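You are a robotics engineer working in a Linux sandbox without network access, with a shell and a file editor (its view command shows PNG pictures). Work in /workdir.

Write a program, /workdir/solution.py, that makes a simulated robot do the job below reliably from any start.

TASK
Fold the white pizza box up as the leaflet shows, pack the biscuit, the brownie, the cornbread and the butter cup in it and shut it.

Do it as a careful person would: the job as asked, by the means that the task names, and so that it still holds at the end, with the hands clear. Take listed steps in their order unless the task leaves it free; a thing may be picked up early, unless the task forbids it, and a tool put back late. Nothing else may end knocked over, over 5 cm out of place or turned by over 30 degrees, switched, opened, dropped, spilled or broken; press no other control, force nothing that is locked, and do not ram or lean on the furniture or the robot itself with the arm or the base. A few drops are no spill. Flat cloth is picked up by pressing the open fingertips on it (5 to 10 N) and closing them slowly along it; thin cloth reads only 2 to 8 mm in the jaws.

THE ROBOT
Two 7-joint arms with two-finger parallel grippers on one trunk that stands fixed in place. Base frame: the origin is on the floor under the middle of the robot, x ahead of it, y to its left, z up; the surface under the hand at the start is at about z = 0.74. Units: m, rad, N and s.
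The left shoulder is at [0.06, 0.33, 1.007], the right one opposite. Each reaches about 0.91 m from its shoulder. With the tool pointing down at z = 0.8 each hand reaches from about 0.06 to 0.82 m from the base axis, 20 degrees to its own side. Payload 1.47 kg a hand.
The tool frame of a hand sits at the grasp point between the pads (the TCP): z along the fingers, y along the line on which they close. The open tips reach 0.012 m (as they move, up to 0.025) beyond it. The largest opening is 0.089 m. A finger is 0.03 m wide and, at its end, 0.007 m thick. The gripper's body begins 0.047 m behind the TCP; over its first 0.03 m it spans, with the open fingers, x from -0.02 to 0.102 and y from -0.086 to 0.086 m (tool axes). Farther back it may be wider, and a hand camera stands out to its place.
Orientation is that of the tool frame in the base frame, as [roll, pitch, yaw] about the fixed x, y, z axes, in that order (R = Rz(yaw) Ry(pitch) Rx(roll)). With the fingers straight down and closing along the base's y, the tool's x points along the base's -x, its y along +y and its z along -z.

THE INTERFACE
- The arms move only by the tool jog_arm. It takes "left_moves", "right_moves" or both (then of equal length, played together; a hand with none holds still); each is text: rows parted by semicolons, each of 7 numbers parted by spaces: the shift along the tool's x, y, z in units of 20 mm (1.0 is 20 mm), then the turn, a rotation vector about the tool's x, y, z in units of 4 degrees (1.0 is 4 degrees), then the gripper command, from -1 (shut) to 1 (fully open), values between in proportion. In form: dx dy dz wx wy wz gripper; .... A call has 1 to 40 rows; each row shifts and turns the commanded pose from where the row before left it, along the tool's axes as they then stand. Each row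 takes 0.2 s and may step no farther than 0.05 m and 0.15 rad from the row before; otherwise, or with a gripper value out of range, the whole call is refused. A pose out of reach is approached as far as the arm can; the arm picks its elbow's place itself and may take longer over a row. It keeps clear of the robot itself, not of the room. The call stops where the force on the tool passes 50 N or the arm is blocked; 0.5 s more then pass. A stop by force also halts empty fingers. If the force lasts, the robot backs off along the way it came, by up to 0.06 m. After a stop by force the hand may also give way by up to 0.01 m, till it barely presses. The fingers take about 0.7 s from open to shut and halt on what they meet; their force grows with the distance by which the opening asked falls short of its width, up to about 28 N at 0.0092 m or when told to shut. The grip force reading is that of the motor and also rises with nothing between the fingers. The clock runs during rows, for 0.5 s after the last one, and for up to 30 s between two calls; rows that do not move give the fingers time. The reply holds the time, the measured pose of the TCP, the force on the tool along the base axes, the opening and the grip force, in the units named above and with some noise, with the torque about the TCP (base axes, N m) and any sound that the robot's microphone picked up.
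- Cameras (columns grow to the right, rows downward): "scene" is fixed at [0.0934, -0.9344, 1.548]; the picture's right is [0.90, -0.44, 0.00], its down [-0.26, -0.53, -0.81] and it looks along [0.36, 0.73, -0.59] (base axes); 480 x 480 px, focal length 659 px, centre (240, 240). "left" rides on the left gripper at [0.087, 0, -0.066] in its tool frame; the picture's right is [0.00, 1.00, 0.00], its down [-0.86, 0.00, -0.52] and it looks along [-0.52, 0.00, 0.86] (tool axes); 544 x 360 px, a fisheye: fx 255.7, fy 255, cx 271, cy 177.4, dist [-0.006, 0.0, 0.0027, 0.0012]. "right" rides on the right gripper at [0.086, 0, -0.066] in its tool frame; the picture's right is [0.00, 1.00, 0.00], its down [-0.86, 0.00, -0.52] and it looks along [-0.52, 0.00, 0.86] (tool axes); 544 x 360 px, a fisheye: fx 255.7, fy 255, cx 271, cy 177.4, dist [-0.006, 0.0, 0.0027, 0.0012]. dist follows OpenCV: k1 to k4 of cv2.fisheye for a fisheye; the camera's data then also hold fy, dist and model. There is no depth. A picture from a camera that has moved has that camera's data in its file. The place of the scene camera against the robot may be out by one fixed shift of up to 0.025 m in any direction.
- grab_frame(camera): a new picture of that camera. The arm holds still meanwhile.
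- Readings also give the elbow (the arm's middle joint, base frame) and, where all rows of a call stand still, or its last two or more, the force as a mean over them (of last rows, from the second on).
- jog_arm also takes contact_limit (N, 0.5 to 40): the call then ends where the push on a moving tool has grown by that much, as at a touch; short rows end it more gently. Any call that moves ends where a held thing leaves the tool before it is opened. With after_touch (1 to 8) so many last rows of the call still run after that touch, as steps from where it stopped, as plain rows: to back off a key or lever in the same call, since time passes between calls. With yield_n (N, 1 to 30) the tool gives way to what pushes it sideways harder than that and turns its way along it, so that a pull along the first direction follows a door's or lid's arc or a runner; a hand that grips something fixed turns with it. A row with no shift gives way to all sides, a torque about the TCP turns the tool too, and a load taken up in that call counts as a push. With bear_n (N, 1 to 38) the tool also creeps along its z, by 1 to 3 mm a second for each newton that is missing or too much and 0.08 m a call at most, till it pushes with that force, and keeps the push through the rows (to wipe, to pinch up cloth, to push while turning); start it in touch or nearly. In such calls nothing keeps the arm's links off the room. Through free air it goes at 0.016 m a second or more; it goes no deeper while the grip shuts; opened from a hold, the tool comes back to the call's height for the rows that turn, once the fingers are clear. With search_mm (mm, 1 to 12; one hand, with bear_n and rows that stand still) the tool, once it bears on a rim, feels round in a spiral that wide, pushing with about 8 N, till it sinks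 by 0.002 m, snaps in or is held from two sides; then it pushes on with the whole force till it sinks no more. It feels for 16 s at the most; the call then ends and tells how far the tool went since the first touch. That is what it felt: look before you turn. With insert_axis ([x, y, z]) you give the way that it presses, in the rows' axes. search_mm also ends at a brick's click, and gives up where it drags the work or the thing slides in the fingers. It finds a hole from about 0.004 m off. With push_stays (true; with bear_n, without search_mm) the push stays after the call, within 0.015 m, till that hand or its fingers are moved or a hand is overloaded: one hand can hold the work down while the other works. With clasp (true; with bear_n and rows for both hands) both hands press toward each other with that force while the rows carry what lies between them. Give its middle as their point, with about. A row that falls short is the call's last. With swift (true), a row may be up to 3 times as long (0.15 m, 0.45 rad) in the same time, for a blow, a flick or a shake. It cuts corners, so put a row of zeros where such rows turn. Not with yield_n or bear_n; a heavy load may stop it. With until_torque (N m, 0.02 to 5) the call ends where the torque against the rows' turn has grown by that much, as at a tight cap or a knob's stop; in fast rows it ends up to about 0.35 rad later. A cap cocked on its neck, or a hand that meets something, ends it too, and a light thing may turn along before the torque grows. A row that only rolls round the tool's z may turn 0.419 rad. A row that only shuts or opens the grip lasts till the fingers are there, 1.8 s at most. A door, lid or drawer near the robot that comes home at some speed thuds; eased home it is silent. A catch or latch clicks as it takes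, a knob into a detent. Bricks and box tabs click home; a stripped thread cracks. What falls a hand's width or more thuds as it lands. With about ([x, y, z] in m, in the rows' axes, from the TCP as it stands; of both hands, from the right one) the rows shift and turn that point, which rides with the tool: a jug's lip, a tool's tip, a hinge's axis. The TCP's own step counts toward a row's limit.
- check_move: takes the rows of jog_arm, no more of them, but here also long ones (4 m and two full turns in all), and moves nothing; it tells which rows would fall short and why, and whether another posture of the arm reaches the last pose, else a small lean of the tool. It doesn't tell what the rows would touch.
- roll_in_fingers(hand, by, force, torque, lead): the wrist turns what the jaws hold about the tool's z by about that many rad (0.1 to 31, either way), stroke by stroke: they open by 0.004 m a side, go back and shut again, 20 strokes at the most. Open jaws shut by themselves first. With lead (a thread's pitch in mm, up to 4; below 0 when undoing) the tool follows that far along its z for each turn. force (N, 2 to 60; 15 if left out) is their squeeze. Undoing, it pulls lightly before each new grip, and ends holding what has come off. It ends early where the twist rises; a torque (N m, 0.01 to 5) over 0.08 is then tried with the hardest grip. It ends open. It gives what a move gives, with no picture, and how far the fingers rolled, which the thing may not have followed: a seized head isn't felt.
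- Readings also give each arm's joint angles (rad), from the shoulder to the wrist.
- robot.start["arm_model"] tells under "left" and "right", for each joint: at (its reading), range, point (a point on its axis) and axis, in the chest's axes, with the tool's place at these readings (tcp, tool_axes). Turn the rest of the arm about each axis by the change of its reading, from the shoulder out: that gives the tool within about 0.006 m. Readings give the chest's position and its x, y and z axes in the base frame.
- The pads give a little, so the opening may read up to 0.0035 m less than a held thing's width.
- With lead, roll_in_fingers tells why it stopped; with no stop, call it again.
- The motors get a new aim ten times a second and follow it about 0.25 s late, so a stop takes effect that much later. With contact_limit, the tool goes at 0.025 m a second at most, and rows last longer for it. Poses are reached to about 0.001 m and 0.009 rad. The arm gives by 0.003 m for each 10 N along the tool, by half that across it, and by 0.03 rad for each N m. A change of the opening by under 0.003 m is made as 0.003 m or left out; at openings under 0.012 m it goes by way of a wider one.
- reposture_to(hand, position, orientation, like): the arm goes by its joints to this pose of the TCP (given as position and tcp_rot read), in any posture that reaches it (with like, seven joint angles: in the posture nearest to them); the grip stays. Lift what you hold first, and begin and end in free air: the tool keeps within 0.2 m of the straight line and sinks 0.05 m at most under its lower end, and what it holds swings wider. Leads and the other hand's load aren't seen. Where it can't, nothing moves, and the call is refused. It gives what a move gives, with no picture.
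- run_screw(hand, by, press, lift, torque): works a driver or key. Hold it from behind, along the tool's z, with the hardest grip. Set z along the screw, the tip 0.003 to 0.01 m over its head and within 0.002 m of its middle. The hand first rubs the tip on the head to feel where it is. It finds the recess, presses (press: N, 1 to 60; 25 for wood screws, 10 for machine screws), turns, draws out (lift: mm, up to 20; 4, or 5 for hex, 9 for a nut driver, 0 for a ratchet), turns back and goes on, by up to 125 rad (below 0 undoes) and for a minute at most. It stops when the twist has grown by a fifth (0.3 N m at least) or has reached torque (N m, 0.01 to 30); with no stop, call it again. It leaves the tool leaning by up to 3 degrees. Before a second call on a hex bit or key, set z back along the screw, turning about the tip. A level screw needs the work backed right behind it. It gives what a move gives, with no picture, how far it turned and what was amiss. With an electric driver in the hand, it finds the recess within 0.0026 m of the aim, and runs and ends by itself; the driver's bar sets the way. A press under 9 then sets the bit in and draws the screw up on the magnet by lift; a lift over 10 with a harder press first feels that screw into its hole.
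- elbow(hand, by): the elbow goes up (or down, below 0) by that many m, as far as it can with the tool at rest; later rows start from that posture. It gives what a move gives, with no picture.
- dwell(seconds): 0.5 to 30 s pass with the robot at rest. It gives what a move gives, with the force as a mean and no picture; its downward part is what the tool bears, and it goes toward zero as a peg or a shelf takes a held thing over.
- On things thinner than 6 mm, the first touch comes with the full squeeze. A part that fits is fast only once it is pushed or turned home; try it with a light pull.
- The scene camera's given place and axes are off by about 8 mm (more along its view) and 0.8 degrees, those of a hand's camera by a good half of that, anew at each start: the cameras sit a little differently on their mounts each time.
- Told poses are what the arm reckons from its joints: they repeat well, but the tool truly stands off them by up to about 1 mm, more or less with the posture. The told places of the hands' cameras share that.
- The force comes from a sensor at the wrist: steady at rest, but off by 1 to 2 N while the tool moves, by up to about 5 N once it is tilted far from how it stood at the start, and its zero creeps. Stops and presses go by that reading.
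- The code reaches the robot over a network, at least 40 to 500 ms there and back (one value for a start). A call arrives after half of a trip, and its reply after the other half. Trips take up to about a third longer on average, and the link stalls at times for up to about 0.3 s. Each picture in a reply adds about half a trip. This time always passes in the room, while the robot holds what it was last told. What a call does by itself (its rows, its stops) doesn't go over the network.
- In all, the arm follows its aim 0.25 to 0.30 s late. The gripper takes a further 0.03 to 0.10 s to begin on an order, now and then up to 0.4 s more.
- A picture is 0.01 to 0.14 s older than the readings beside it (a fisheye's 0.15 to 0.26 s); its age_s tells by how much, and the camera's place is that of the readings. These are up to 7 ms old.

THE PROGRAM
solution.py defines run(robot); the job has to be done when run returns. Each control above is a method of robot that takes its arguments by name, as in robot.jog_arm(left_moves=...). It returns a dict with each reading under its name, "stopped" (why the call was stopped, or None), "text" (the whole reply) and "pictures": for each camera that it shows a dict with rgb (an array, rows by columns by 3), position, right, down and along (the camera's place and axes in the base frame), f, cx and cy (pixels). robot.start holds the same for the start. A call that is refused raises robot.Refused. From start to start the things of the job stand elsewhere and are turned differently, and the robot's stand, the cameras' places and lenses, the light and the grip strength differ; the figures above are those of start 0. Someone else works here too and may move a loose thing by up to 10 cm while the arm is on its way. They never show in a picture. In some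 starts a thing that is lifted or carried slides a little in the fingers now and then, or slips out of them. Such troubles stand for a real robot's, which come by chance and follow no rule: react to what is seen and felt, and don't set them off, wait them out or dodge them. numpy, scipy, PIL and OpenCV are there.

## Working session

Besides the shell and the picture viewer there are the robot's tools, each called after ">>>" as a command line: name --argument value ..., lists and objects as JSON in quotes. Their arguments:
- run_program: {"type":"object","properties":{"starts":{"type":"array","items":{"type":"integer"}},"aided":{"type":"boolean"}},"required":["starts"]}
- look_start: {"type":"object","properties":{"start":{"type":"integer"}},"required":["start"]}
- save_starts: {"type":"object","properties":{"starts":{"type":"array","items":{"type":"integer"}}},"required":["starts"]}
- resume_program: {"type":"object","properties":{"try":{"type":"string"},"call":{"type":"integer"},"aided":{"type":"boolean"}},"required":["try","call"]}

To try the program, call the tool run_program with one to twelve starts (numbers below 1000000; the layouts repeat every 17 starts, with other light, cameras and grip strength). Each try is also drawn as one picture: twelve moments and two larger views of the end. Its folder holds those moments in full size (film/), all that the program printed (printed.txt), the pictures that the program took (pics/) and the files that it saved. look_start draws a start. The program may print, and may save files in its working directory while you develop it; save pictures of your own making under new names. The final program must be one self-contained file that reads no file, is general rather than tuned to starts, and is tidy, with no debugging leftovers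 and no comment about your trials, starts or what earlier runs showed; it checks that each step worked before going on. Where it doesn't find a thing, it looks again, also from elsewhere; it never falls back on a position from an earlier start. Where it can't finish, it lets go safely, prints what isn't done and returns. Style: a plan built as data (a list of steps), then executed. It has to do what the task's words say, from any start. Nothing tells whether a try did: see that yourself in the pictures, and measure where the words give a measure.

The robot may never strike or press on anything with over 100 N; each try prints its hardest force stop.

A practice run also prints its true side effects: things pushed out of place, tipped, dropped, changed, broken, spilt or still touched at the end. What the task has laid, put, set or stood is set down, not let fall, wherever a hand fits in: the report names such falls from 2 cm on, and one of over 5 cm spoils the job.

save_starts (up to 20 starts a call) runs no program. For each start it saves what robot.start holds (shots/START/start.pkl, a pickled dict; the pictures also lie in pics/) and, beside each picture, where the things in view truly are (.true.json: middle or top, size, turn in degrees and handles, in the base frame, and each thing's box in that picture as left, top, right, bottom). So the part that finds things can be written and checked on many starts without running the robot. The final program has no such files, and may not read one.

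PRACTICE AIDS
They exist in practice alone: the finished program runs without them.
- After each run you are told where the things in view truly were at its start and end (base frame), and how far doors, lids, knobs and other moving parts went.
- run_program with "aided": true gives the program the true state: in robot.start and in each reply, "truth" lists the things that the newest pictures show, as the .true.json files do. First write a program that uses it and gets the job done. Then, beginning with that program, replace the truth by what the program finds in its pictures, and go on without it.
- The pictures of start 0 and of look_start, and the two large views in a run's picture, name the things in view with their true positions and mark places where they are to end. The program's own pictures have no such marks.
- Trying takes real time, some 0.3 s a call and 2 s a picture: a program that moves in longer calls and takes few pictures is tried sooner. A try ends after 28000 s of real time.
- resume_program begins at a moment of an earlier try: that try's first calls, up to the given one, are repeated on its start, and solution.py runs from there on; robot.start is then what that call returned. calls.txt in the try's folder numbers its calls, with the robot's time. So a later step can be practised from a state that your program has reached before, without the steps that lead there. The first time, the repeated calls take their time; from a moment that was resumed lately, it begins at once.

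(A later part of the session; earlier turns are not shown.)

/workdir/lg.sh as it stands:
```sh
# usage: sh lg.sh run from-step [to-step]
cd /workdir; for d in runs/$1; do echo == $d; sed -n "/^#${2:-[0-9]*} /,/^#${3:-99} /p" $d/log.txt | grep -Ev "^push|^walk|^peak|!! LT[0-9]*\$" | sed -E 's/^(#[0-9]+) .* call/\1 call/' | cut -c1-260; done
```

>>> run_program --starts '[19,21,22,37,25]' --aided true

```text
start 19: the program ran to its end; ended at 1089 s after 412 calls; force stops 0; side effects: none; picture: runs/055_start19/film.png
truly, at the start (base frame, m): white pizza box middle [0.638, -0.263, 0.741], turned 158.0 degrees; biscuit middle [0.587, 0.02, 0.752], turned -105.0 degrees; white pizza box inside top [0.638, -0.264, 0.743], turned 158.0 degrees; brownie middle [0.509, -0.076, 0.751], turned 92.0 degrees; cornbread middle [0.69, 0.026, 0.752], turned -103.0 degrees; butter cup middle [0.823, 0.029, 0.75], turned -9.0 degrees; white pizza box right side middle [0.531, -0.22, 0.741], turned to 0.0 degrees (shut 90.0, open 0.0); white pizza box right back ear middle [0.487, -0.332, 0.741], turned to 0.0 degrees (shut 90.0, open 0.0); white pizza box right front ear middle [0.576, -0.107, 0.741], turned to -0.0 degrees (shut 90.0, open 0.0); white pizza box right lid wing middle [0.452, -0.447, 0.741], turned to 0.0 degrees (shut 90.0, open 0.0); white pizza box back wall middle [0.594, -0.375, 0.741], turned to -0.0 degrees (shut 90.0, open 0.0); white pizza box front wall middle [0.683, -0.151, 0.741], turned to -0.0 degrees (shut 90.0, open 0.0); white pizza box wall top middle [0.693, -0.125, 0.741], turned to -0.0 degrees (shut 90.0, open 0.0); white pizza box lid middle [0.551, -0.483, 0.741], turned to 0.0 degrees (shut 90.0, open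 0.0); white pizza box inner wall middle [0.703, -0.1, 0.741], turned to 0.0 degrees (shut 90.0, open 0.0)
truly, at the end (base frame, m): white pizza box inside top [0.561, -0.201, 0.743], turned 174.0 degrees; white pizza box back wall middle [0.551, -0.296, 0.766], turned to 88.6 degrees (shut 90.0, open 0.0); white pizza box right lid wing middle [0.474, -0.193, 0.77], turned to 87.7 degrees (shut 90.0, open 0.0); white pizza box lid middle [0.561, -0.206, 0.789], turned to 91.8 degrees (shut 90.0, open 0.0); white pizza box right side middle [0.47, -0.189, 0.766], turned to 89.2 degrees (shut 90.0, open 0.0); sausage slice middle [0.666, 0.395, 0.745], turned 60.0 degrees; sausage slice middle [0.666, 0.475, 0.745], turned 10.0 degrees; white pizza box left lid wing middle [0.648, -0.212, 0.77], turned to 87.7 degrees (shut 90.0, open 0.0); white pizza box left side middle [0.653, -0.21, 0.766], turned to 89.2 degrees (shut 90.0, open 0.0); white pizza box wall top middle [0.572, -0.107, 0.79], turned to 83.3 degrees (shut 90.0, open 0.0); white pizza box lid flap middle [0.571, -0.114, 0.768], turned to 88.1 degrees (shut 90.0, open 0.0); white pizza box inner wall middle [0.571, -0.11, 0.767], turned to 95.8 degrees (shut 90.0, open 0.0); white pizza box front wall middle [0.572, -0.103, 0.766], turned to 89.4 degrees (shut 90.0, open 0.0); thyme bunch middle [0.537, -0.721, 0.763], turned -142.0 degrees
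truly, parts that move: white pizza box right side turns from 90 (shut) to 0 (open) degrees: 0 at the start, 0 to 135.9 on the way, 89.2 at the end; white pizza box right back ear turns from 90 (shut) to 0 (open) degrees: 0 at the start, -2.9 to 160.2 on the way, 91.5 at the end; white pizza box right front ear turns from 90 (shut) to 0 (open) degrees: -0 at the start, -3 to 114.9 on the way, 89.6 at the end; white pizza box right lid wing turns from 90 (shut) to 0 (open) degrees: 0 at the start, -0.1 to 99.8 on the way, 87.7 at the end; white pizza box back wall turns from 90 (shut) to 0 (open) degrees: -0 at the start, -0.2 to 90.5 on the way, 88.6 at the end; white pizza box front wall turns from 90 (shut) to 0 (open) degrees: -0 at the start, -0 to 90.7 on the way, 89.4 at the end; white pizza box wall top turns from 90 (shut) to 0 (open) degrees: -0 at the start, -0 to 97.1 on the way, 83.3 at the end; white pizza box lid turns from 90 (shut) to 0 (open) degrees: 0 at the start, -2 to 91.8 on the way, 91.8 at the end
Could not fold the far side up: the crease is still flat.

start 21: the program ran to its end; ended at 955 s after 436 calls; force stops 0; side effects: none; picture: runs/055_start21/film.png
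truly, at the start (base frame, m): white pizza box middle [0.641, -0.22, 0.741], turned -174.0 degrees; biscuit middle [0.491, 0.078, 0.752], turned -39.0 degrees; white pizza box inside top [0.641, -0.222, 0.743], turned -174.0 degrees; brownie middle [0.598, 0.11, 0.751], turned -68.0 degrees; cornbread middle [0.761, 0.054, 0.752], turned -98.0 degrees; butter cup middle [0.882, 0.089, 0.75], turned -74.0 degrees; white pizza box right side middle [0.526, -0.232, 0.741], turned to 0.0 degrees (shut 90.0, open 0.0); white pizza box right front ear middle [0.514, -0.11, 0.741], turned to -0.0 degrees (shut 90.0, open 0.0); white pizza box right back ear middle [0.538, -0.351, 0.741], turned to 0.0 degrees (shut 90.0, open 0.0); white pizza box front wall middle [0.629, -0.1, 0.741], turned to -0.0 degrees (shut 90.0, open 0.0); white pizza box wall top middle [0.627, -0.073, 0.741], turned to -0.0 degrees (shut 90.0, open 0.0); white pizza box inner wall middle [0.624, -0.046, 0.741], turned to 0.0 degrees (shut 90.0, open 0.0); white pizza box back wall middle [0.653, -0.341, 0.741], turned to -0.0 degrees (shut 90.0, open 0.0); white pizza box right lid wing middle [0.559, -0.469, 0.741], turned to 0.0 degrees (shut 90.0, open 0.0); white pizza box left side middle [0.756, -0.209, 0.741], turned to 0.0 degrees (shut 90.0, open 0.0); white pizza box left front ear middle [0.744, -0.087, 0.741], turned to -0.0 degrees (shut 90.0, open 0.0)
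truly, at the end (base frame, m): white pizza box inside top [0.568, -0.194, 0.743], turned 173.0 degrees; white pizza box back wall middle [0.556, -0.289, 0.766], turned to 87.4 degrees (shut 90.0, open 0.0); white pizza box right lid wing middle [0.48, -0.186, 0.77], turned to 87.7 degrees (shut 90.0, open 0.0); white pizza box lid middle [0.567, -0.2, 0.789], turned to 93.2 degrees (shut 90.0, open 0.0); white pizza box right side middle [0.477, -0.181, 0.766], turned to 89.4 degrees (shut 90.0, open 0.0); sausage slice middle [0.666, 0.445, 0.745], turned 60.0 degrees; sausage slice middle [0.666, 0.525, 0.745], turned 10.0 degrees; thyme bunch middle [0.537, -0.671, 0.763], turned -142.0 degrees; white pizza box left lid wing middle [0.655, -0.208, 0.77], turned to 87.7 degrees (shut 90.0, open 0.0); white pizza box left side middle [0.659, -0.204, 0.766], turned to 89.3 degrees (shut 90.0, open 0.0); white pizza box wall top middle [0.58, -0.1, 0.79], turned to 82.2 degrees (shut 90.0, open 0.0); small jalapeno middle [0.609, -0.668, 0.764], turned -127.0 degrees; white pizza box lid flap middle [0.579, -0.108, 0.768], turned to 86.5 degrees (shut 90.0, open 0.0); white pizza box inner wall middle [0.579, -0.103, 0.767], turned to 96.9 degrees (shut 90.0, open 0.0); white pizza box front wall middle [0.58, -0.096, 0.766], turned to 89.4 degrees (shut 90.0, open 0.0); small peeled onion middle [0.679, -0.651, 0.77], turned -90.0 degrees
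truly, parts that move: white pizza box right side turns from 90 (shut) to 0 (open) degrees: 0 at the start, 0 to 135.7 on the way, 89.4 at the end; white pizza box right front ear turns from 90 (shut) to 0 (open) degrees: -0 at the start, -2.6 to 113.5 on the way, 89.6 at the end; white pizza box right back ear turns from 90 (shut) to 0 (open) degrees: 0 at the start, -2.6 to 158.7 on the way, 90 at the end; white pizza box front wall turns from 90 (shut) to 0 (open) degrees: -0 at the start, -0 to 90.6 on the way, 89.4 at the end; white pizza box wall top turns from 90 (shut) to 0 (open) degrees: -0 at the start, -0 to 97.7 on the way, 82.2 at the end; white pizza box inner wall turns from 90 (shut) to 0 (open) degrees: 0 at the start, 0 to 108.6 on the way, 96.9 at the end; white pizza box back wall turns from 90 (shut) to 0 (open) degrees: -0 at the start, -0.1 to 90.5 on the way, 87.4 at the end; white pizza box right lid wing turns from 90 (shut) to 0 (open) degrees: 0 at the start, 0 to 101.9 on the way, 87.7 at the end
Could not fold the far wing in: a move fell short: out of reach.
While the right hand let go: a move fell short: out of reach.
Could not pack the biscuit: the biscuit does not stay where it is seen.

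start 22: the program ran to its end; ended at 987 s after 382 calls; force stops 0; side effects: none; picture: runs/055_start22/film.png
truly, at the start (base frame, m): white pizza box middle [0.546, -0.208, 0.741], turned 159.0 degrees; biscuit middle [0.464, 0.107, 0.752], turned 69.0 degrees; white pizza box inside top [0.546, -0.209, 0.743], turned 159.0 degrees; brownie middle [0.688, 0.01, 0.751], turned -129.0 degrees; cornbread middle [0.871, 0.097, 0.752], turned 62.0 degrees; butter cup middle [0.753, 0.095, 0.75], turned -29.0 degrees; white pizza box right side middle [0.438, -0.167, 0.741], turned to 0.0 degrees (shut 90.0, open 0.0); white pizza box right front ear middle [0.481, -0.052, 0.741], turned to -0.0 degrees (shut 90.0, open 0.0); white pizza box right back ear middle [0.396, -0.28, 0.741], turned to 0.0 degrees (shut 90.0, open 0.0); white pizza box inner wall middle [0.608, -0.044, 0.741], turned to 0.0 degrees (shut 90.0, open 0.0); white pizza box wall top middle [0.598, -0.069, 0.741], turned to -0.0 degrees (shut 90.0, open 0.0); white pizza box front wall middle [0.589, -0.095, 0.741], turned to -0.0 degrees (shut 90.0, open 0.0); white pizza box back wall middle [0.504, -0.321, 0.741], turned to -0.0 degrees (shut 90.0, open 0.0); white pizza box right lid wing middle [0.363, -0.395, 0.741], turned to 0.0 degrees (shut 90.0, open 0.0)
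truly, at the end (base frame, m): white pizza box inside top [0.55, -0.182, 0.743], turned 174.0 degrees; white pizza box back wall middle [0.54, -0.277, 0.766], turned to 87.6 degrees (shut 90.0, open 0.0); white pizza box lid middle [0.55, -0.187, 0.789], turned to 92.7 degrees (shut 90.0, open 0.0); sausage slice middle [0.616, 0.445, 0.745], turned 60.0 degrees; white pizza box right lid wing middle [0.463, -0.175, 0.77], turned to 87.7 degrees (shut 90.0, open 0.0); white pizza box right side middle [0.459, -0.171, 0.766], turned to 89.4 degrees (shut 90.0, open 0.0); sausage slice middle [0.616, 0.525, 0.745], turned 10.0 degrees; thyme bunch middle [0.487, -0.671, 0.763], turned -142.0 degrees; white pizza box left lid wing middle [0.637, -0.193, 0.77], turned to 87.7 degrees (shut 90.0, open 0.0); white pizza box left side middle [0.642, -0.19, 0.766], turned to 89.2 degrees (shut 90.0, open 0.0); small jalapeno middle [0.559, -0.668, 0.764], turned -127.0 degrees; small peeled onion middle [0.629, -0.651, 0.77], turned -90.0 degrees; white pizza box wall top middle [0.56, -0.087, 0.79], turned to 82.0 degrees (shut 90.0, open 0.0); white pizza box lid flap middle [0.559, -0.095, 0.769], turned to 87.0 degrees (shut 90.0, open 0.0); white pizza box inner wall middle [0.56, -0.091, 0.767], turned to 97.1 degrees (shut 90.0, open 0.0); white pizza box front wall middle [0.561, -0.084, 0.766], turned to 89.5 degrees (shut 90.0, open 0.0)
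truly, parts that move: white pizza box right side turns from 90 (shut) to 0 (open) degrees: 0 at the start, 0 to 136.5 on the way, 89.4 at the end; white pizza box right front ear turns from 90 (shut) to 0 (open) degrees: -0 at the start, -4.1 to 112.4 on the way, 89.6 at the end; white pizza box right back ear turns from 90 (shut) to 0 (open) degrees: 0 at the start, -4 to 168.6 on the way, 90.9 at the end; white pizza box inner wall turns from 90 (shut) to 0 (open) degrees: 0 at the start, 0 to 109.3 on the way, 97.1 at the end; white pizza box wall top turns from 90 (shut) to 0 (open) degrees: -0 at the start, -0 to 97.6 on the way, 82 at the end; white pizza box front wall turns from 90 (shut) to 0 (open) degrees: -0 at the start, -0 to 90.6 on the way, 89.5 at the end; white pizza box back wall turns from 90 (shut) to 0 (open) degrees: -0 at the start, -0.1 to 90.5 on the way, 87.6 at the end; white pizza box right lid wing turns from 90 (shut) to 0 (open) degrees: 0 at the start, 0 to 102.7 on the way, 87.7 at the end
Could not fold the far wing in: a move fell short: out of reach.
While the right hand let go: a move fell short: out of reach.

start 37: the program ran to its end; ended at 809 s after 358 calls; force stops 0; side effects: none; picture: runs/055_start37/film.png
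truly, at the start (base frame, m): white pizza box middle [0.481, 0.019, 0.741], turned -173.0 degrees; biscuit middle [0.331, 0.182, 0.752], turned -37.0 degrees; white pizza box inside top [0.481, 0.018, 0.743], turned -173.0 degrees; brownie middle [0.483, 0.279, 0.751], turned 165.0 degrees; cornbread middle [0.682, 0.19, 0.752], turned 49.0 degrees; butter cup middle [0.404, 0.271, 0.75], turned -17.0 degrees; white pizza box right side middle [0.366, 0.004, 0.741], turned to 0.0 degrees (shut 90.0, open 0.0); white pizza box right back ear middle [0.382, -0.115, 0.741], turned to 0.0 degrees (shut 90.0, open 0.0); sausage slice middle [0.516, 0.595, 0.745], turned 60.0 degrees; white pizza box back wall middle [0.496, -0.1, 0.741], turned to -0.0 degrees (shut 90.0, open 0.0); white pizza box right lid wing middle [0.407, -0.232, 0.741], turned to 0.0 degrees (shut 90.0, open 0.0); white pizza box right front ear middle [0.35, 0.126, 0.741], turned to -0.0 degrees (shut 90.0, open 0.0); white pizza box inner wall middle [0.458, 0.193, 0.741], turned to 0.0 degrees (shut 90.0, open 0.0); white pizza box lid middle [0.511, -0.215, 0.741], turned to 0.0 degrees (shut 90.0, open 0.0); white pizza box front wall middle [0.465, 0.139, 0.741], turned to -0.0 degrees (shut 90.0, open 0.0); white pizza box wall top middle [0.462, 0.166, 0.741], turned to -0.0 degrees (shut 90.0, open 0.0)
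truly, at the end (base frame, m): white pizza box inside top [0.487, 0.018, 0.743], turned -169.0 degrees; small jalapeno middle [0.459, -0.518, 0.764], turned -127.0 degrees; thyme bunch middle [0.387, -0.521, 0.763], turned -142.0 degrees; small peeled onion middle [0.529, -0.501, 0.77], turned -90.0 degrees; small peeled onion middle [0.523, -0.567, 0.77], turned -50.0 degrees; small checkered board middle [0.453, -0.567, 0.747], turned -90.0 degrees; small jalapeno middle [0.454, -0.616, 0.764], turned 37.0 degrees; scallion bunch middle [0.387, -0.615, 0.764], turned -128.0 degrees; sausage slice middle [0.516, 0.595, 0.745], turned 60.0 degrees; small peeled onion middle [0.529, -0.633, 0.77], turned -10.0 degrees; white pizza box wall top middle [0.469, 0.112, 0.79], turned to 81.3 degrees (shut 90.0, open 0.0); white pizza box front wall middle [0.469, 0.115, 0.766], turned to 89.5 degrees (shut 90.0, open 0.0); white pizza box inner wall middle [0.47, 0.108, 0.767], turned to 97.7 degrees (shut 90.0, open 0.0); white pizza box lid flap middle [0.471, 0.103, 0.768], turned to 86.6 degrees (shut 90.0, open 0.0); prep pot lid middle [0.643, -0.6, 0.756], turned -90.0 degrees; sausage slice middle [0.516, 0.675, 0.745], turned 10.0 degrees
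truly, parts that move: white pizza box right side turns from 90 (shut) to 0 (open) degrees: 0 at the start, 0 to 137.7 on the way, 89.4 at the end; white pizza box right back ear turns from 90 (shut) to 0 (open) degrees: 0 at the start, -6.6 to 161.1 on the way, 89.4 at the end; white pizza box back wall turns from 90 (shut) to 0 (open) degrees: -0 at the start, -0 to 90.5 on the way, 87.4 at the end; white pizza box right lid wing turns from 90 (shut) to 0 (open) degrees: 0 at the start, 0 to 100.4 on the way, 87.7 at the end; white pizza box right front ear turns from 90 (shut) to 0 (open) degrees: -0 at the start, -6.6 to 114.2 on the way, 89.6 at the end; white pizza box inner wall turns from 90 (shut) to 0 (open) degrees: 0 at the start, 0 to 108.6 on the way, 97.7 at the end; white pizza box lid turns from 90 (shut) to 0 (open) degrees: 0 at the start, -1.5 to 93.1 on the way, 93.1 at the end; white pizza box front wall turns from 90 (shut) to 0 (open) degrees: -0 at the start, -0 to 90.7 on the way, 89.5 at the end

start 25: the program ran to its end; ended at 882 s after 384 calls; force stops 0; side effects: none; picture: runs/055_start25/film.png
truly, at the start (base frame, m): white pizza box middle [0.455, -0.169, 0.741], turned 156.0 degrees; biscuit middle [0.653, 0.131, 0.752], turned 86.0 degrees; white pizza box inside top [0.455, -0.17, 0.743], turned 156.0 degrees; brownie middle [0.465, 0.108, 0.751], turned -85.0 degrees; cornbread middle [0.686, 0.045, 0.752], turned -51.0 degrees; butter cup middle [0.399, 0.071, 0.75], turned 87.0 degrees; white pizza box right side middle [0.35, -0.122, 0.741], turned to 0.0 degrees (shut 90.0, open 0.0); white pizza box front wall middle [0.504, -0.059, 0.741], turned to -0.0 degrees (shut 90.0, open 0.0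); white pizza box wall top middle [0.516, -0.034, 0.741], turned to -0.0 degrees (shut 90.0, open 0.0); white pizza box right front ear middle [0.4, -0.01, 0.741], turned to -0.0 degrees (shut 90.0, open 0.0); white pizza box left side middle [0.561, -0.216, 0.741], turned to 0.0 degrees (shut 90.0, open 0.0); white pizza box back wall middle [0.406, -0.279, 0.741], turned to -0.0 degrees (shut 90.0, open 0.0); white pizza box inner wall middle [0.527, -0.009, 0.741], turned to 0.0 degrees (shut 90.0, open 0.0); white pizza box right back ear middle [0.301, -0.232, 0.741], turned to 0.0 degrees (shut 90.0, open 0.0); white pizza box left front ear middle [0.611, -0.104, 0.741], turned to -0.0 degrees (shut 90.0, open 0.0); white pizza box left back ear middle [0.512, -0.326, 0.741], turned to 0.0 degrees (shut 90.0, open 0.0)
truly, at the end (base frame, m): white pizza box inside top [0.541, -0.123, 0.743], turned 178.0 degrees; sausage slice middle [0.516, 0.495, 0.745], turned 60.0 degrees; white pizza box back wall middle [0.537, -0.219, 0.766], turned to 87.6 degrees (shut 90.0, open 0.0); small peeled onion middle [0.529, -0.601, 0.77], turned -90.0 degrees; sausage slice middle [0.516, 0.575, 0.745], turned 10.0 degrees; small jalapeno middle [0.459, -0.618, 0.764], turned -127.0 degrees; thyme bunch middle [0.387, -0.621, 0.763], turned -142.0 degrees; pick block middle [0.653, 0.535, 0.754], turned 0.0 degrees; white pizza box lid middle [0.541, -0.128, 0.789], turned to 92.8 degrees (shut 90.0, open 0.0); white pizza box right lid wing middle [0.454, -0.121, 0.77], turned to 87.7 degrees (shut 90.0, open 0.0); small peeled onion middle [0.523, -0.667, 0.77], turned -50.0 degrees; white pizza box right side middle [0.45, -0.117, 0.766], turned to 89.4 degrees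 (shut 90.0, open 0.0); small checkered board middle [0.453, -0.667, 0.747], turned -90.0 degrees; small jalapeno middle [0.454, -0.716, 0.764], turned 37.0 degrees; scallion bunch middle [0.387, -0.715, 0.764], turned -128.0 degrees; white pizza box left lid wing middle [0.629, -0.129, 0.77], turned to 87.7 degrees (shut 90.0, open 0.0)
truly, parts that move: white pizza box right side turns from 90 (shut) to 0 (open) degrees: 0 at the start, 0 to 137.1 on the way, 89.4 at the end; white pizza box front wall turns from 90 (shut) to 0 (open) degrees: -0 at the start, -0 to 90.6 on the way, 89.5 at the end; white pizza box wall top turns from 90 (shut) to 0 (open) degrees: -0 at the start, -0 to 97.6 on the way, 81.7 at the end; white pizza box right front ear turns from 90 (shut) to 0 (open) degrees: -0 at the start, -5.4 to 113.3 on the way, 89.6 at the end; white pizza box left side turns from 90 (shut) to 0 (open) degrees: 0 at the start, 0 to 136 on the way, 89.3 at the end; white pizza box back wall turns from 90 (shut) to 0 (open) degrees: -0 at the start, -0.1 to 90.5 on the way, 87.6 at the end; white pizza box inner wall turns from 90 (shut) to 0 (open) degrees: 0 at the start, 0 to 108.6 on the way, 97.3 at the end; white pizza box right back ear turns from 90 (shut) to 0 (open) degrees: 0 at the start, -5.4 to 169.9 on the way, 91.3 at the end
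Could not lower the lid with its wings inside: a move fell short: out of reach.
While the right hand let go: a move fell short: out of reach.
While the right hand let go: a move fell short: out of reach.
```

```bash
cd /workdir; for d in runs/055*; do echo == $d; grep -B7 -A3 "^FAIL" $d/log.txt | grep -v "^push\|^walk" | cut -c1-260; done; sh lg.sh 055_start21 17 18 | grep -v "^carry" | head -30
```

```text
== runs/055_start19
peak R[74.7 -20.4 23.7] F[0.3 -0.2 -0.5] e[-3.1 -0.5 -0.5] fs=12
 loc 0.48 3 fs~77 e[0.1 -0.3 -0. ]
changed [0.6 2.4] e[0.1 -0.3 -0. ]
FAIL the crease is still flat [('fold_side', 1062), ('check_fold', 879)]
at L[-30.3 21.2 3.5] F[-2.5 1.5 31. ] R[6.2 -200. 174.1] F[0.4 0.1 -0.3] e[0.1 -0.3 -0. ]
[array([ 16.,  56.,  36.,  91., -16.,  18.,  58.]), array([ -6.,  22., -17.,  95.,  24.,  79.,  37.])]
#4 fold the far side up call 119 t=335
== runs/055_start21
pinch 3.2 R[-111.2 -243.3 132.6] F[-0.9 -1.7 -0.5] e[1. -0.8 0.4] lid=7
pinch 2.8 R[-110.6 -68.7 197. ] F[-1.6 -1.4 -1.2] e[0. -0.9 0.4] lid=9
#14 fold the near wing in call 200 t=440
pinch 3.2 R[-82.7 -180.8 182.6] F[-0.1 0.6 -1.7] e[0.1 -1.9 -0.6] lid=1 nw=100
#15 fold the far wing in call 205 t=453
 loc 0.59 1 e[0. -0.9 0.4]
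   !! right hand out of reach, approached as far as the arm can: row 11 (row 11: joint 1 at its end (1 is at the shoulder); short by 0.008 m and 0.052 rad)
FAIL a move fell short: out of reach [('fold_wing', 1313), ('travel', 660), ('move', 634), ('play', 804)]
at L[0.7 92.1 18.5] F[-0.5 -0.6 1.4] R[86.6 -267.4 289.5] F[0.1 -0.1 -0.6] e[0. -0.9 0.4]
[array([ 25.,  56.,  26.,  68., -25.,  61.,  46.]), array([-175.,  -59.,   92.,   61.,   94.,  132.,  -32.])]
   !! right hand out of reach, approached as far as the arm can: row 1 (row 1: joint 1 at its end (1 is at the shoulder); short by 0.017 m and 0.0 rad)
--
  food [-0.4 -0.2  4.8] 0.4 (array([-100.4,  266.2,   12. ]), 0)
  food [-0.5 -0.2 -1.6] 0.4 (array([-100.4,  266.2,   12. ]), 0)
  food None 14.2 (array([-100.4,  266.2,   12. ]), 0)
carry left cost 0 [-100.1 267. 4. ] [-39. 36. 6.8] lean 0 e[1.5 -1. 0.5]
  food [-0.8 -0.4  1.2] 0.4 (array([-100.4,  266.2,   12. ]), 0)
  food [-0.2 -0.2 -0.6] 0.4 (array([-100.4,  266.2,   12. ]), 0)
  food None 13.9 (array([-100.4,  266.2,   12. ]), 0)
FAIL the biscuit does not stay where it is seen [('pack', 1467), ('carry', 1443)]
at L[-10.1 268.3 190.5] F[0. -0.1 0.7] R[-106.6 -216.1 270. ] F[0. -0.4 -0.3] e[1.5 -1. 0.5]
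[array([ -3.,  26.,  37.,  89., -17.,  70., 112.]), array([-13., -20.,   2., 126.,   1.,  74., -11.])]
#17 pack the biscuit call 312 t=691
== runs/055_start22
pinch 3.2 R[-111.3 -243.6 132.2] F[-0. -3. 0.3] e[1.3 -0.4 0.6] lid=7
pinch 2.7 R[-110.6 -68.7 196.3] F[-0.4 -2.3 -0.3] e[1.3 -0.4 0.6] lid=9
#14 fold the near wing in call 204 t=522
pinch 3.2 R[-81.7 -181. 182.3] F[0.2 0. -1.1] e[-0.6 -1.6 0.6] lid=2 nw=100
#15 fold the far wing in call 209 t=539
 loc 0.63 2 e[0.4 -0.1 0.1]
   !! right hand out of reach, approached as far as the arm can: row 9 (row 9: joint 1 at its end (1 is at the shoulder); short by 0.011 m and 0.105 rad)
FAIL a move fell short: out of reach [('fold_wing', 1313), ('travel', 660), ('move', 634), ('play', 804)]
at L[0.5 93.2 18. ] F[-0.1 -0.4 0.4] R[91.4 -270.8 290.5] F[0.2 -0.4 0.4] e[0.4 -0.1 0.1]
[array([ 19.,  53.,  33.,  76., -31.,  59.,  51.]), array([-175.,  -56.,   98.,   63.,   89.,  130.,  -34.])]
   !! right hand out of reach, approached as far as the arm can: row 1 (row 1: joint 1 at its end (1 is at the shoulder); short by 0.016 m and 0.0 rad)
== runs/055_start25
  food [-2.7 -0.1  0.7] 0.1 (array([ 39. , -40.1,  13. ]), 0)
#21 lower the lid with its wings inside call 313 t=702
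 loc 0.65 1 e[-0.4 0.6 0.5]
 loc 0.84 1 e[-0.5 -2.8 0.6]
pinch 9.6 L[-55.1 94.1 37.3] F[-1.1 0.9 4.1] e[-0.5 0.2 -0.4]
 loc 0.66 1 e[-1.5 0.2 -0.4]
   !! right hand out of reach, approached as far as the arm can: row 18 (row 18: joint 1 at its end (1 is at the shoulder); short by 0.005 m and 0.052 rad)
FAIL a move fell short: out of reach [('lower_lid', 1513), ('travel', 660), ('move', 634), ('play', 804)]
at L[-54.9 94.1 37. ] F[-1.9 0.6 4.3] R[71.5 -338.7 289.2] F[0.5 -0.1 -0.5] e[-0.5 0.2 -0.4]
[array([  3.,  31.,  44., 118., -62.,  38.,  89.]), array([-175.,  -62.,   89.,   62.,   97.,  138., -129.])]
   !! right hand out of reach, approached as far as the arm can: row 1 (row 1: joint 1 at its end (1 is at the shoulder); short by 0.018 m and 0.0 rad)
== runs/055_start37
== runs/055_start21
#17 call 252 t=567
  food [-0.2 -0.8  0.4] 0.4 (array([-100.4,  266.2,   12. ]), 0)
  food [-0.2 -0.3 -1.1] 0.4 (array([-100.4,  266.2,   12. ]), 0)
  food None 14.0 (array([-100.4,  266.2,   12. ]), 0)
  food [-0.2 -0.7 -0.8] 0.4 (array([-100.4,  266.2,   12. ]), 0)
  food [-0.4 -0.2 -2.2] 0.4 (array([-100.4,  266.2,   12. ]), 0)
  food None 15.2 (array([-100.4,  266.2,   12. ]), 0)
  food [-0.1 -0.4  5.4] 0.4 (array([-100.4,  266.2,   12. ]), 0)
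  food [-0.3 -0.2  4. ] 0.4 (array([-100.4,  266.2,   12. ]), 0)
  food None 13.5 (array([-100.4,  266.2,   12. ]), 0)
  food [-0.7 -1.2 -0.4] 0.4 (array([-100.4,  266.2,   12. ]), 0)
  food [-0.7 -0.6  3.3] 0.4 (array([-100.4,  266.2,   12. ]), 0)
  food None 13.6 (array([-100.4,  266.2,   12. ]), 0)
  food [-0.4 -0.2  4.8] 0.4 (array([-100.4,  266.2,   12. ]), 0)
  food [-0.5 -0.2 -1.6] 0.4 (array([-100.4,  266.2,   12. ]), 0)
  food None 14.2 (array([-100.4,  266.2,   12. ]), 0)
  food [-0.8 -0.4  1.2] 0.4 (array([-100.4,  266.2,   12. ]), 0)
  food [-0.2 -0.2 -0.6] 0.4 (array([-100.4,  266.2,   12. ]), 0)
  food None 13.9 (array([-100.4,  266.2,   12. ]), 0)
FAIL the biscuit does not stay where it is seen [('pack', 1467), ('carry', 1443)]
at L[-10.1 268.3 190.5] F[0. -0.1 0.7] R[-106.6 -216.1 270. ] F[0. -0.4 -0.3] e[1.5 -1. 0.5]
[array([ -3.,  26.,  37.,  89., -17.,  70., 112.]), array([-13., -20.,   2., 126.,   1.,  74., -11.])]
#17 call 312 t=691
  food [-0.2 -0.4  6.7] 0.4 (array([-100.4,  266.2,   12. ]), 0)
  food [-0.3 -0.4 -5.2] 0.4 (array([-100.4,  266.2,   12. ]), 0)
  food [-1.3  0.1 -6.5] 0.5 (array([-100.4,  266.2,   12. ]), 0)
grip 53.2 54.0 1.9 L[-100.2 266.7 3.7] F[-0.2 0.2 0.1] e[1.5 -1. 0.5]
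 loc 0.72 1 bw~29 e[1.5 -1. 0.5]
  food [-2.   2.8  4.8] 0.3 (array([-38.9,  35.6,  15. ]), 0)
```

```bash
cd /workdir && for d in runs/055*; do echo == $d; grep -E "^grip" $d/log.txt | cut -d' ' -f2-4 | tr '\n' '|'; echo; grep -E "^in |^slope 138|^tucked|^pressed" $d/log.txt | cut -c1-200; grep " loc" $d/log.txt | awk '$2<0.52' | cut -c1-100; grep '!!' $d/log.txt | grep -v "LT[0-9]*$" | grep -v "contact\|touch" | cut -c1-140 | sort | uniq -c; done
```

```text
== runs/055_start19
39.0 40.0 1.5|51.9 52.8 1.1|38.5 39.7 1.6|50.4 51.5 2.0|46.5 47.2 2.1|
in L[-98.4 2.1 134.7] F[-6.9 -0.1 1. ] R[44.7 -18.7 142.1] F[5.9 -1. -0.3] e[-0.2 2.7 0.2] bw=90 nw=100 fwg=100
slope 138 R[43.7 -2.6 125.9] F[4.7 -1. 0.9] e[0.8 2.8 1.2] lid=46 nw=98
tucked L[15.7 50.3 95.2] F[-0.8 3.9 1.3] R[0.3 -114.4 24.8] F[0.6 -3.8 0.1] e[-0.5 -2.3 -0.5] lid=71 fl=106
pressed L[0.4 64.8 53.6] F[0.3 0.1 1.4] R[-0. -112.4 25.4] F[0.8 -0.7 0.4] e[-0.8 -0.3 0.5] bw=89 lid=92 fl=88
 loc 0.48 3 fs~77 e[0.1 -0.3 -0. ]
 loc 0.47 3 bw~88 lid~73 e[-0.5 -2.3 -0.5] lid=69 nw=87 fwg=87
      1    !! heard: click, click
== runs/055_start21
53.2 54.0 1.9|38.5 39.2 1.6|49.9 51.2 3.0|47.0 47.6 1.8|
in L[-95.7 4.1 133.8] F[-6.2 0.9 2.6] R[44.4 -18.4 142.5] F[5.8 -0.4 -0.8] e[1.7 2.7 0.3] bw=90 nw=102 fwg=106
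slope 138 R[44.1 -2.7 126.5] F[4.9 0.2 0.3] e[2.7 2.8 0.3] lid=46
tucked L[15.5 51.3 96.7] F[0.7 5.4 3.2] R[-0.1 -115.2 25.2] F[-0.4 -4.7 -0.8] e[1.7 -2. 0.2] bw=87 lid=73 fl=99
pressed L[0. 65.2 53.4] F[0.7 0.3 2.3] R[0.1 -115.2 25.1] F[0.2 -0.5 -0.4] e[0.5 -0.1 0.2] lid=93 fl=86
 loc 0.50 3 bw~88 lid~72 e[0.8 -2.1 0.2] lid=69 nw=87 fwg=87
      1    !! heard: click, click
      1    !! right hand out of reach, approached as far as the arm can: row 1 (row 1: joint 1 at its end (1 is at the shoulder); short by 0.017 m a
      1    !! right hand out of reach, approached as far as the arm can: row 11 (row 11: joint 1 at its end (1 is at the shoulder); short by 0.008 m
== runs/055_start22
51.9 52.7 2.5|39.0 39.7 1.7|50.4 51.2 3.0|46.5 47.7 2.1|
in L[-96.5 2.6 135. ] F[-5.9 -0.6 1.8] R[44.8 -18.4 143.4] F[6.2 0.2 -1. ] e[1.1 1.4 0.5] bw=90 nw=103 fwg=104
slope 138 R[44.1 -2.9 127.1] F[5.5 0.1 -0.1] e[2. 1.5 0.5] lid=46
tucked L[15.6 51.1 96.4] F[0.8 3.8 1.7] R[-0.7 -114.3 26.3] F[0.1 -3.7 0. ] e[0.1 -1.5 0.1] bw=88 lid=72 fl=102
pressed L[-0.2 65.8 53.9] F[0.8 -0.7 1.6] R[-0.4 -112.1 26.2] F[1.1 0. -0.2] e[-1.2 1.4 0.1] nbe=91 lid=93 fl=87
 loc 0.48 3 bw~88 lid~73 e[0.3 -2.5 0.1] lid=69 nw=87 fwg=87
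      1    !! heard: click, click
      1    !! right hand out of reach, approached as far as the arm can: row 1 (row 1: joint 1 at its end (1 is at the shoulder); short by 0.016 m a
      1    !! right hand out of reach, approached as far as the arm can: row 9 (row 9: joint 1 at its end (1 is at the shoulder); short by 0.011 m a
== runs/055_start25
51.9 52.8 2.5|39.0 39.5 1.8|50.4 51.2 2.1|46.5 47.3 1.7|
in L[-97. 3.8 133.8] F[-6.9 1. 2.1] R[43.5 -17.9 143.5] F[5.6 0.3 -0.4] e[-0.8 1.1 -0.1] bw=90 nw=102 fwg=103
slope 138 R[42.8 -2.6 127.4] F[4.9 0.9 0.5] e[0.2 1.1 -0.1] lid=46
tucked L[15.4 50.5 95.1] F[0. 4.1 2.2] R[-0.8 -114.1 26.1] F[-0.2 -2.9 -0.3] e[-0.2 -1.7 -0.5] bw=88 lid=72 fl=108
pressed L[0.1 64.8 53.5] F[-0.2 0.5 2. ] R[-0.8 -112.2 26.1] F[0.2 0.6 -0.3] e[-0.4 1.2 0.5] nbe=92 lid=93 fl=87
 loc 0.38 3 bw~32 e[-0.3 -1.4 0.4]
      1    !! heard: click, click
      1    !! right hand out of reach, approached as far as the arm can: row 1 (row 1: joint 1 at its end (1 is at the shoulder); short by 0.018 m a
      1    !! right hand out of reach, approached as far as the arm can: row 18 (row 18: joint 1 at its end (1 is at the shoulder); short by 0.005 m
      1    !! right hand out of reach, approached as far as the arm can: row 2 (row 2: joint 1 at its end (1 is at the shoulder); short by 0.01 m an
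== runs/055_start37
52.3 52.7 3.2|39.0 39.6 1.2|50.4 51.7 1.7|46.5 47.2 2.0|
in L[-95.6 2.9 134.4] F[-6.3 0.6 1.1] R[44.5 -17.4 143.4] F[5.4 -1.2 -0.2] e[2.8 1.6 0.2] fbe=90 bw=90 nw=100 fwg=108
slope 138 R[43.7 -3.1 127.8] F[5. -0.7 0.8] e[2.8 1.6 -0.8] lid=46
tucked L[15.3 50.2 96.4] F[-0.2 5.5 2.7] R[-0.3 -115. 25.9] F[-0.7 -5.3 -0.5] e[0.3 -1.3 0.5] bw=86 lid=74 fl=102
pressed L[-0. 64.5 53.5] F[-0. -0.1 1.1] R[-0.4 -114.6 26. ] F[-0.2 -0.9 -0.2] e[0.5 -0.4 0.5] lid=93 fl=87
 loc 0.46 3 e[-0.5 -0.1 0. ] fwg=57
 loc 0.47 3 bw~88 lid~72 e[1.1 -2.5 0.5] lid=68 nw=87 fwg=87
      1    !! heard: click, click
```

```bash
cd /workdir && sed -n '/^#4 /,/^#5 /p' runs/055_start19/log.txt | grep -E "^push|^walk" | cut -c1-110; sed -n '/^#2 /,/^#4 /p' runs/055_start19/log.txt | grep -v "^shift "| cut -c1-130; grep -h -B1 -E "^(peak|up) " runs/05[345]*/log.txt | grep ^walk | sed -E 's/.*F(\[[^]]*\]).*/\1/' | tr '\n' ' '; ls runs/055_start21/pics | sed -n '48,100p' | tr '\n' ' '
```

```text
push R[155.9 -21.5 0.1] F[6.4 -0.3 3.8] e[-0.1 -0.6 0.5]
push R[155.9 -21.5 0.1] F[6.6 -0.6 5.8] e[-0.1 -0.6 0.5]
push R[155.7 -21.5 -0. ] F[9.9 -0.2 4.3] e[-0.1 -0.6 -0.5]
walk R[155.3 -21.3 2.8] F[5. -0.2 3. ] e[-0.1 -0.6 -0.5] fs=5
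walk R[155.8 -18.8 2.9] F[8.3 -0.1 1.3] e[-0.1 -0.6 -0.5] fs=1
walk R[153. -19.7 4.2] F[11. 0.4 -1.3] e[-2. 0.4 -0.5] fs=7
walk R[149.5 -21.3 11.2] F[13.6 -0.6 -2.8] e[-3.1 -0.5 -0.5] fs=15
walk R[142.3 -21.4 27.3] F[11.5 -1.2 0.7] e[-3.1 -0.5 -0.5] fs=34
push R[155.3 -21.7 0.2] F[5.3 -0.5 2.6] e[-0.1 -0.3 0.1]
push R[155.2 -21.7 0.2] F[5.7 -0.6 4.4] e[-0.1 -0.3 0.1]
push R[154.9 -21.8 0.2] F[9.7 -0.2 2.6] e[-0.1 -0.3 0.1]
walk R[153.5 -22.5 3.1] F[5.6 -1.5 2.5] e[-0.1 -0.3 0.1] fs=19
walk R[153.4 -19.4 3.1] F[5.7 -1.4 1.4] e[-0.1 -0.3 0.1]
walk R[148.8 -18.9 3.9] F[6.2 0.4 -0.9] e[-0.1 -0.3 0.1] fs=26
walk R[144.4 -19.8 10.4] F[6. 0. -2.3] e[-0.1 -0.3 0.1] fs=34
walk R[136.1 -19.9 23.3] F[4.6 -0.2 -3. ] e[-0.1 -0.3 0.1] fs=50
#2 make room for the blank call 53 t=130
carry right cost 47 [-196.3 127.3 9.1] [18.6 295.1 9.1] lean 20 e[0.1 -0.3 -0.2]
  food [-0.4 -0.1 -0. ] 0.5 (array([-193.2,  121.3,   11. ]), 0)
  food [-0.4 -0.1 -0.4] 0.5 (array([-193.2,  121.3,   11. ]), 0)
  food [-0.2  0.2 -0.2] 0.5 (array([-193.2,  121.3,   11. ]), 0)
grip 39.0 40.0 1.5 R[-196.2 128. 8.7] F[0.7 0.3 0.3] e[-1.8 -1. -0.2]
 loc 0.71 1 e[-1.8 -1. -0.2]
  food [0.8 0.5 0.3] 0.8 (array([ 14.1, 288.8,  11. ]), 0)
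#3 bring the blank within reach call 71 t=201
 loc 0.86 1 e[0.3 -0.6 -0.2]
pinch 2.9 R[-91.5 -34.7 14.5] F[-0.4 -0.1 2.6] e[0.3 -0.6 -0.2] ns=90
pinch 2.9 R[-90.3 -34.3 14.1] F[1.3 -0.2 1.5] e[2. -0.3 -0.5]
 loc 0.93 1 e[-0.2 0. 0.4] ns=80
#4 fold the far side up call 84 t=245
[-8.3 0.3 0.9] [8.1 0.7 0.1] [-0. 1.7 -0.6] [-7.5 0.4 0.1] [7.5 -2. -0.7] [-6.9 0.3 -0.1] [8.7 -0.1 0.9] [0.3 2.6 0.1] [-8.4 0.3 0.8] [8.1 0.2 -0.2] [-0.2 1.3 -0.3] [-7.4 0.6 0.2] [9. 0.5 0.2] [0.7 1.3 -1.1] [-6.5 -0.5 -1.3] [7.6 -0.1 -0.4] [-0.6 1.6 0. ] [-6.8 0.9 0.1] [7. 0.2 -0.2] [-7.6 1. 0.1] [-0.7 1.5 0.2] [-6.9 1. 0.3] [11.5 -1.2 0.7] [4.6 -0.2 -3. ] [0.5 1.5 -0.1] [-7.6 1.1 0. ] [7.2 -0.7 -0.2] [-0.5 1.1 -0.8] [-6.9 0.4 0.6] [0.3 1.9 -0.3] [-7.2 0.3 -0.5] [8.4 -0.6 0.4] [0.2 2. -0.2] [-6.9 0.9 -0.7] [6.9 -0.9 -0.9] [-0.2 2.1 -0.3] 093_right.png 094_right.json 094_right.png 115_right.json 115_right.png 116_right.json 116_right.png 118_right.json 118_right.png 126_right.json 126_right.png 128_right.json 128_right.png 135_right.json 135_right.png 138_left.json 138_left.png 143_left.json 143_left.png 145_left.json 145_left.png 152_left.json 152_left.png 154_left.json 154_left.png 161_left.json 161_left.png 162_left.json 162_left.png 182_left.json 182_left.png 183_left.json 183_left.png 186_left.json 186_left.png 217_left.json 217_left.png 220_left.json 220_left.png 245_right.json 245_right.png 248_scene.json 248_scene.png 249_left.json 249_left.png 250_right.json 250_right.png 260_left.json 260_left.png 268_right.json 268_right.png 281_right.json 281_right.png 
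```

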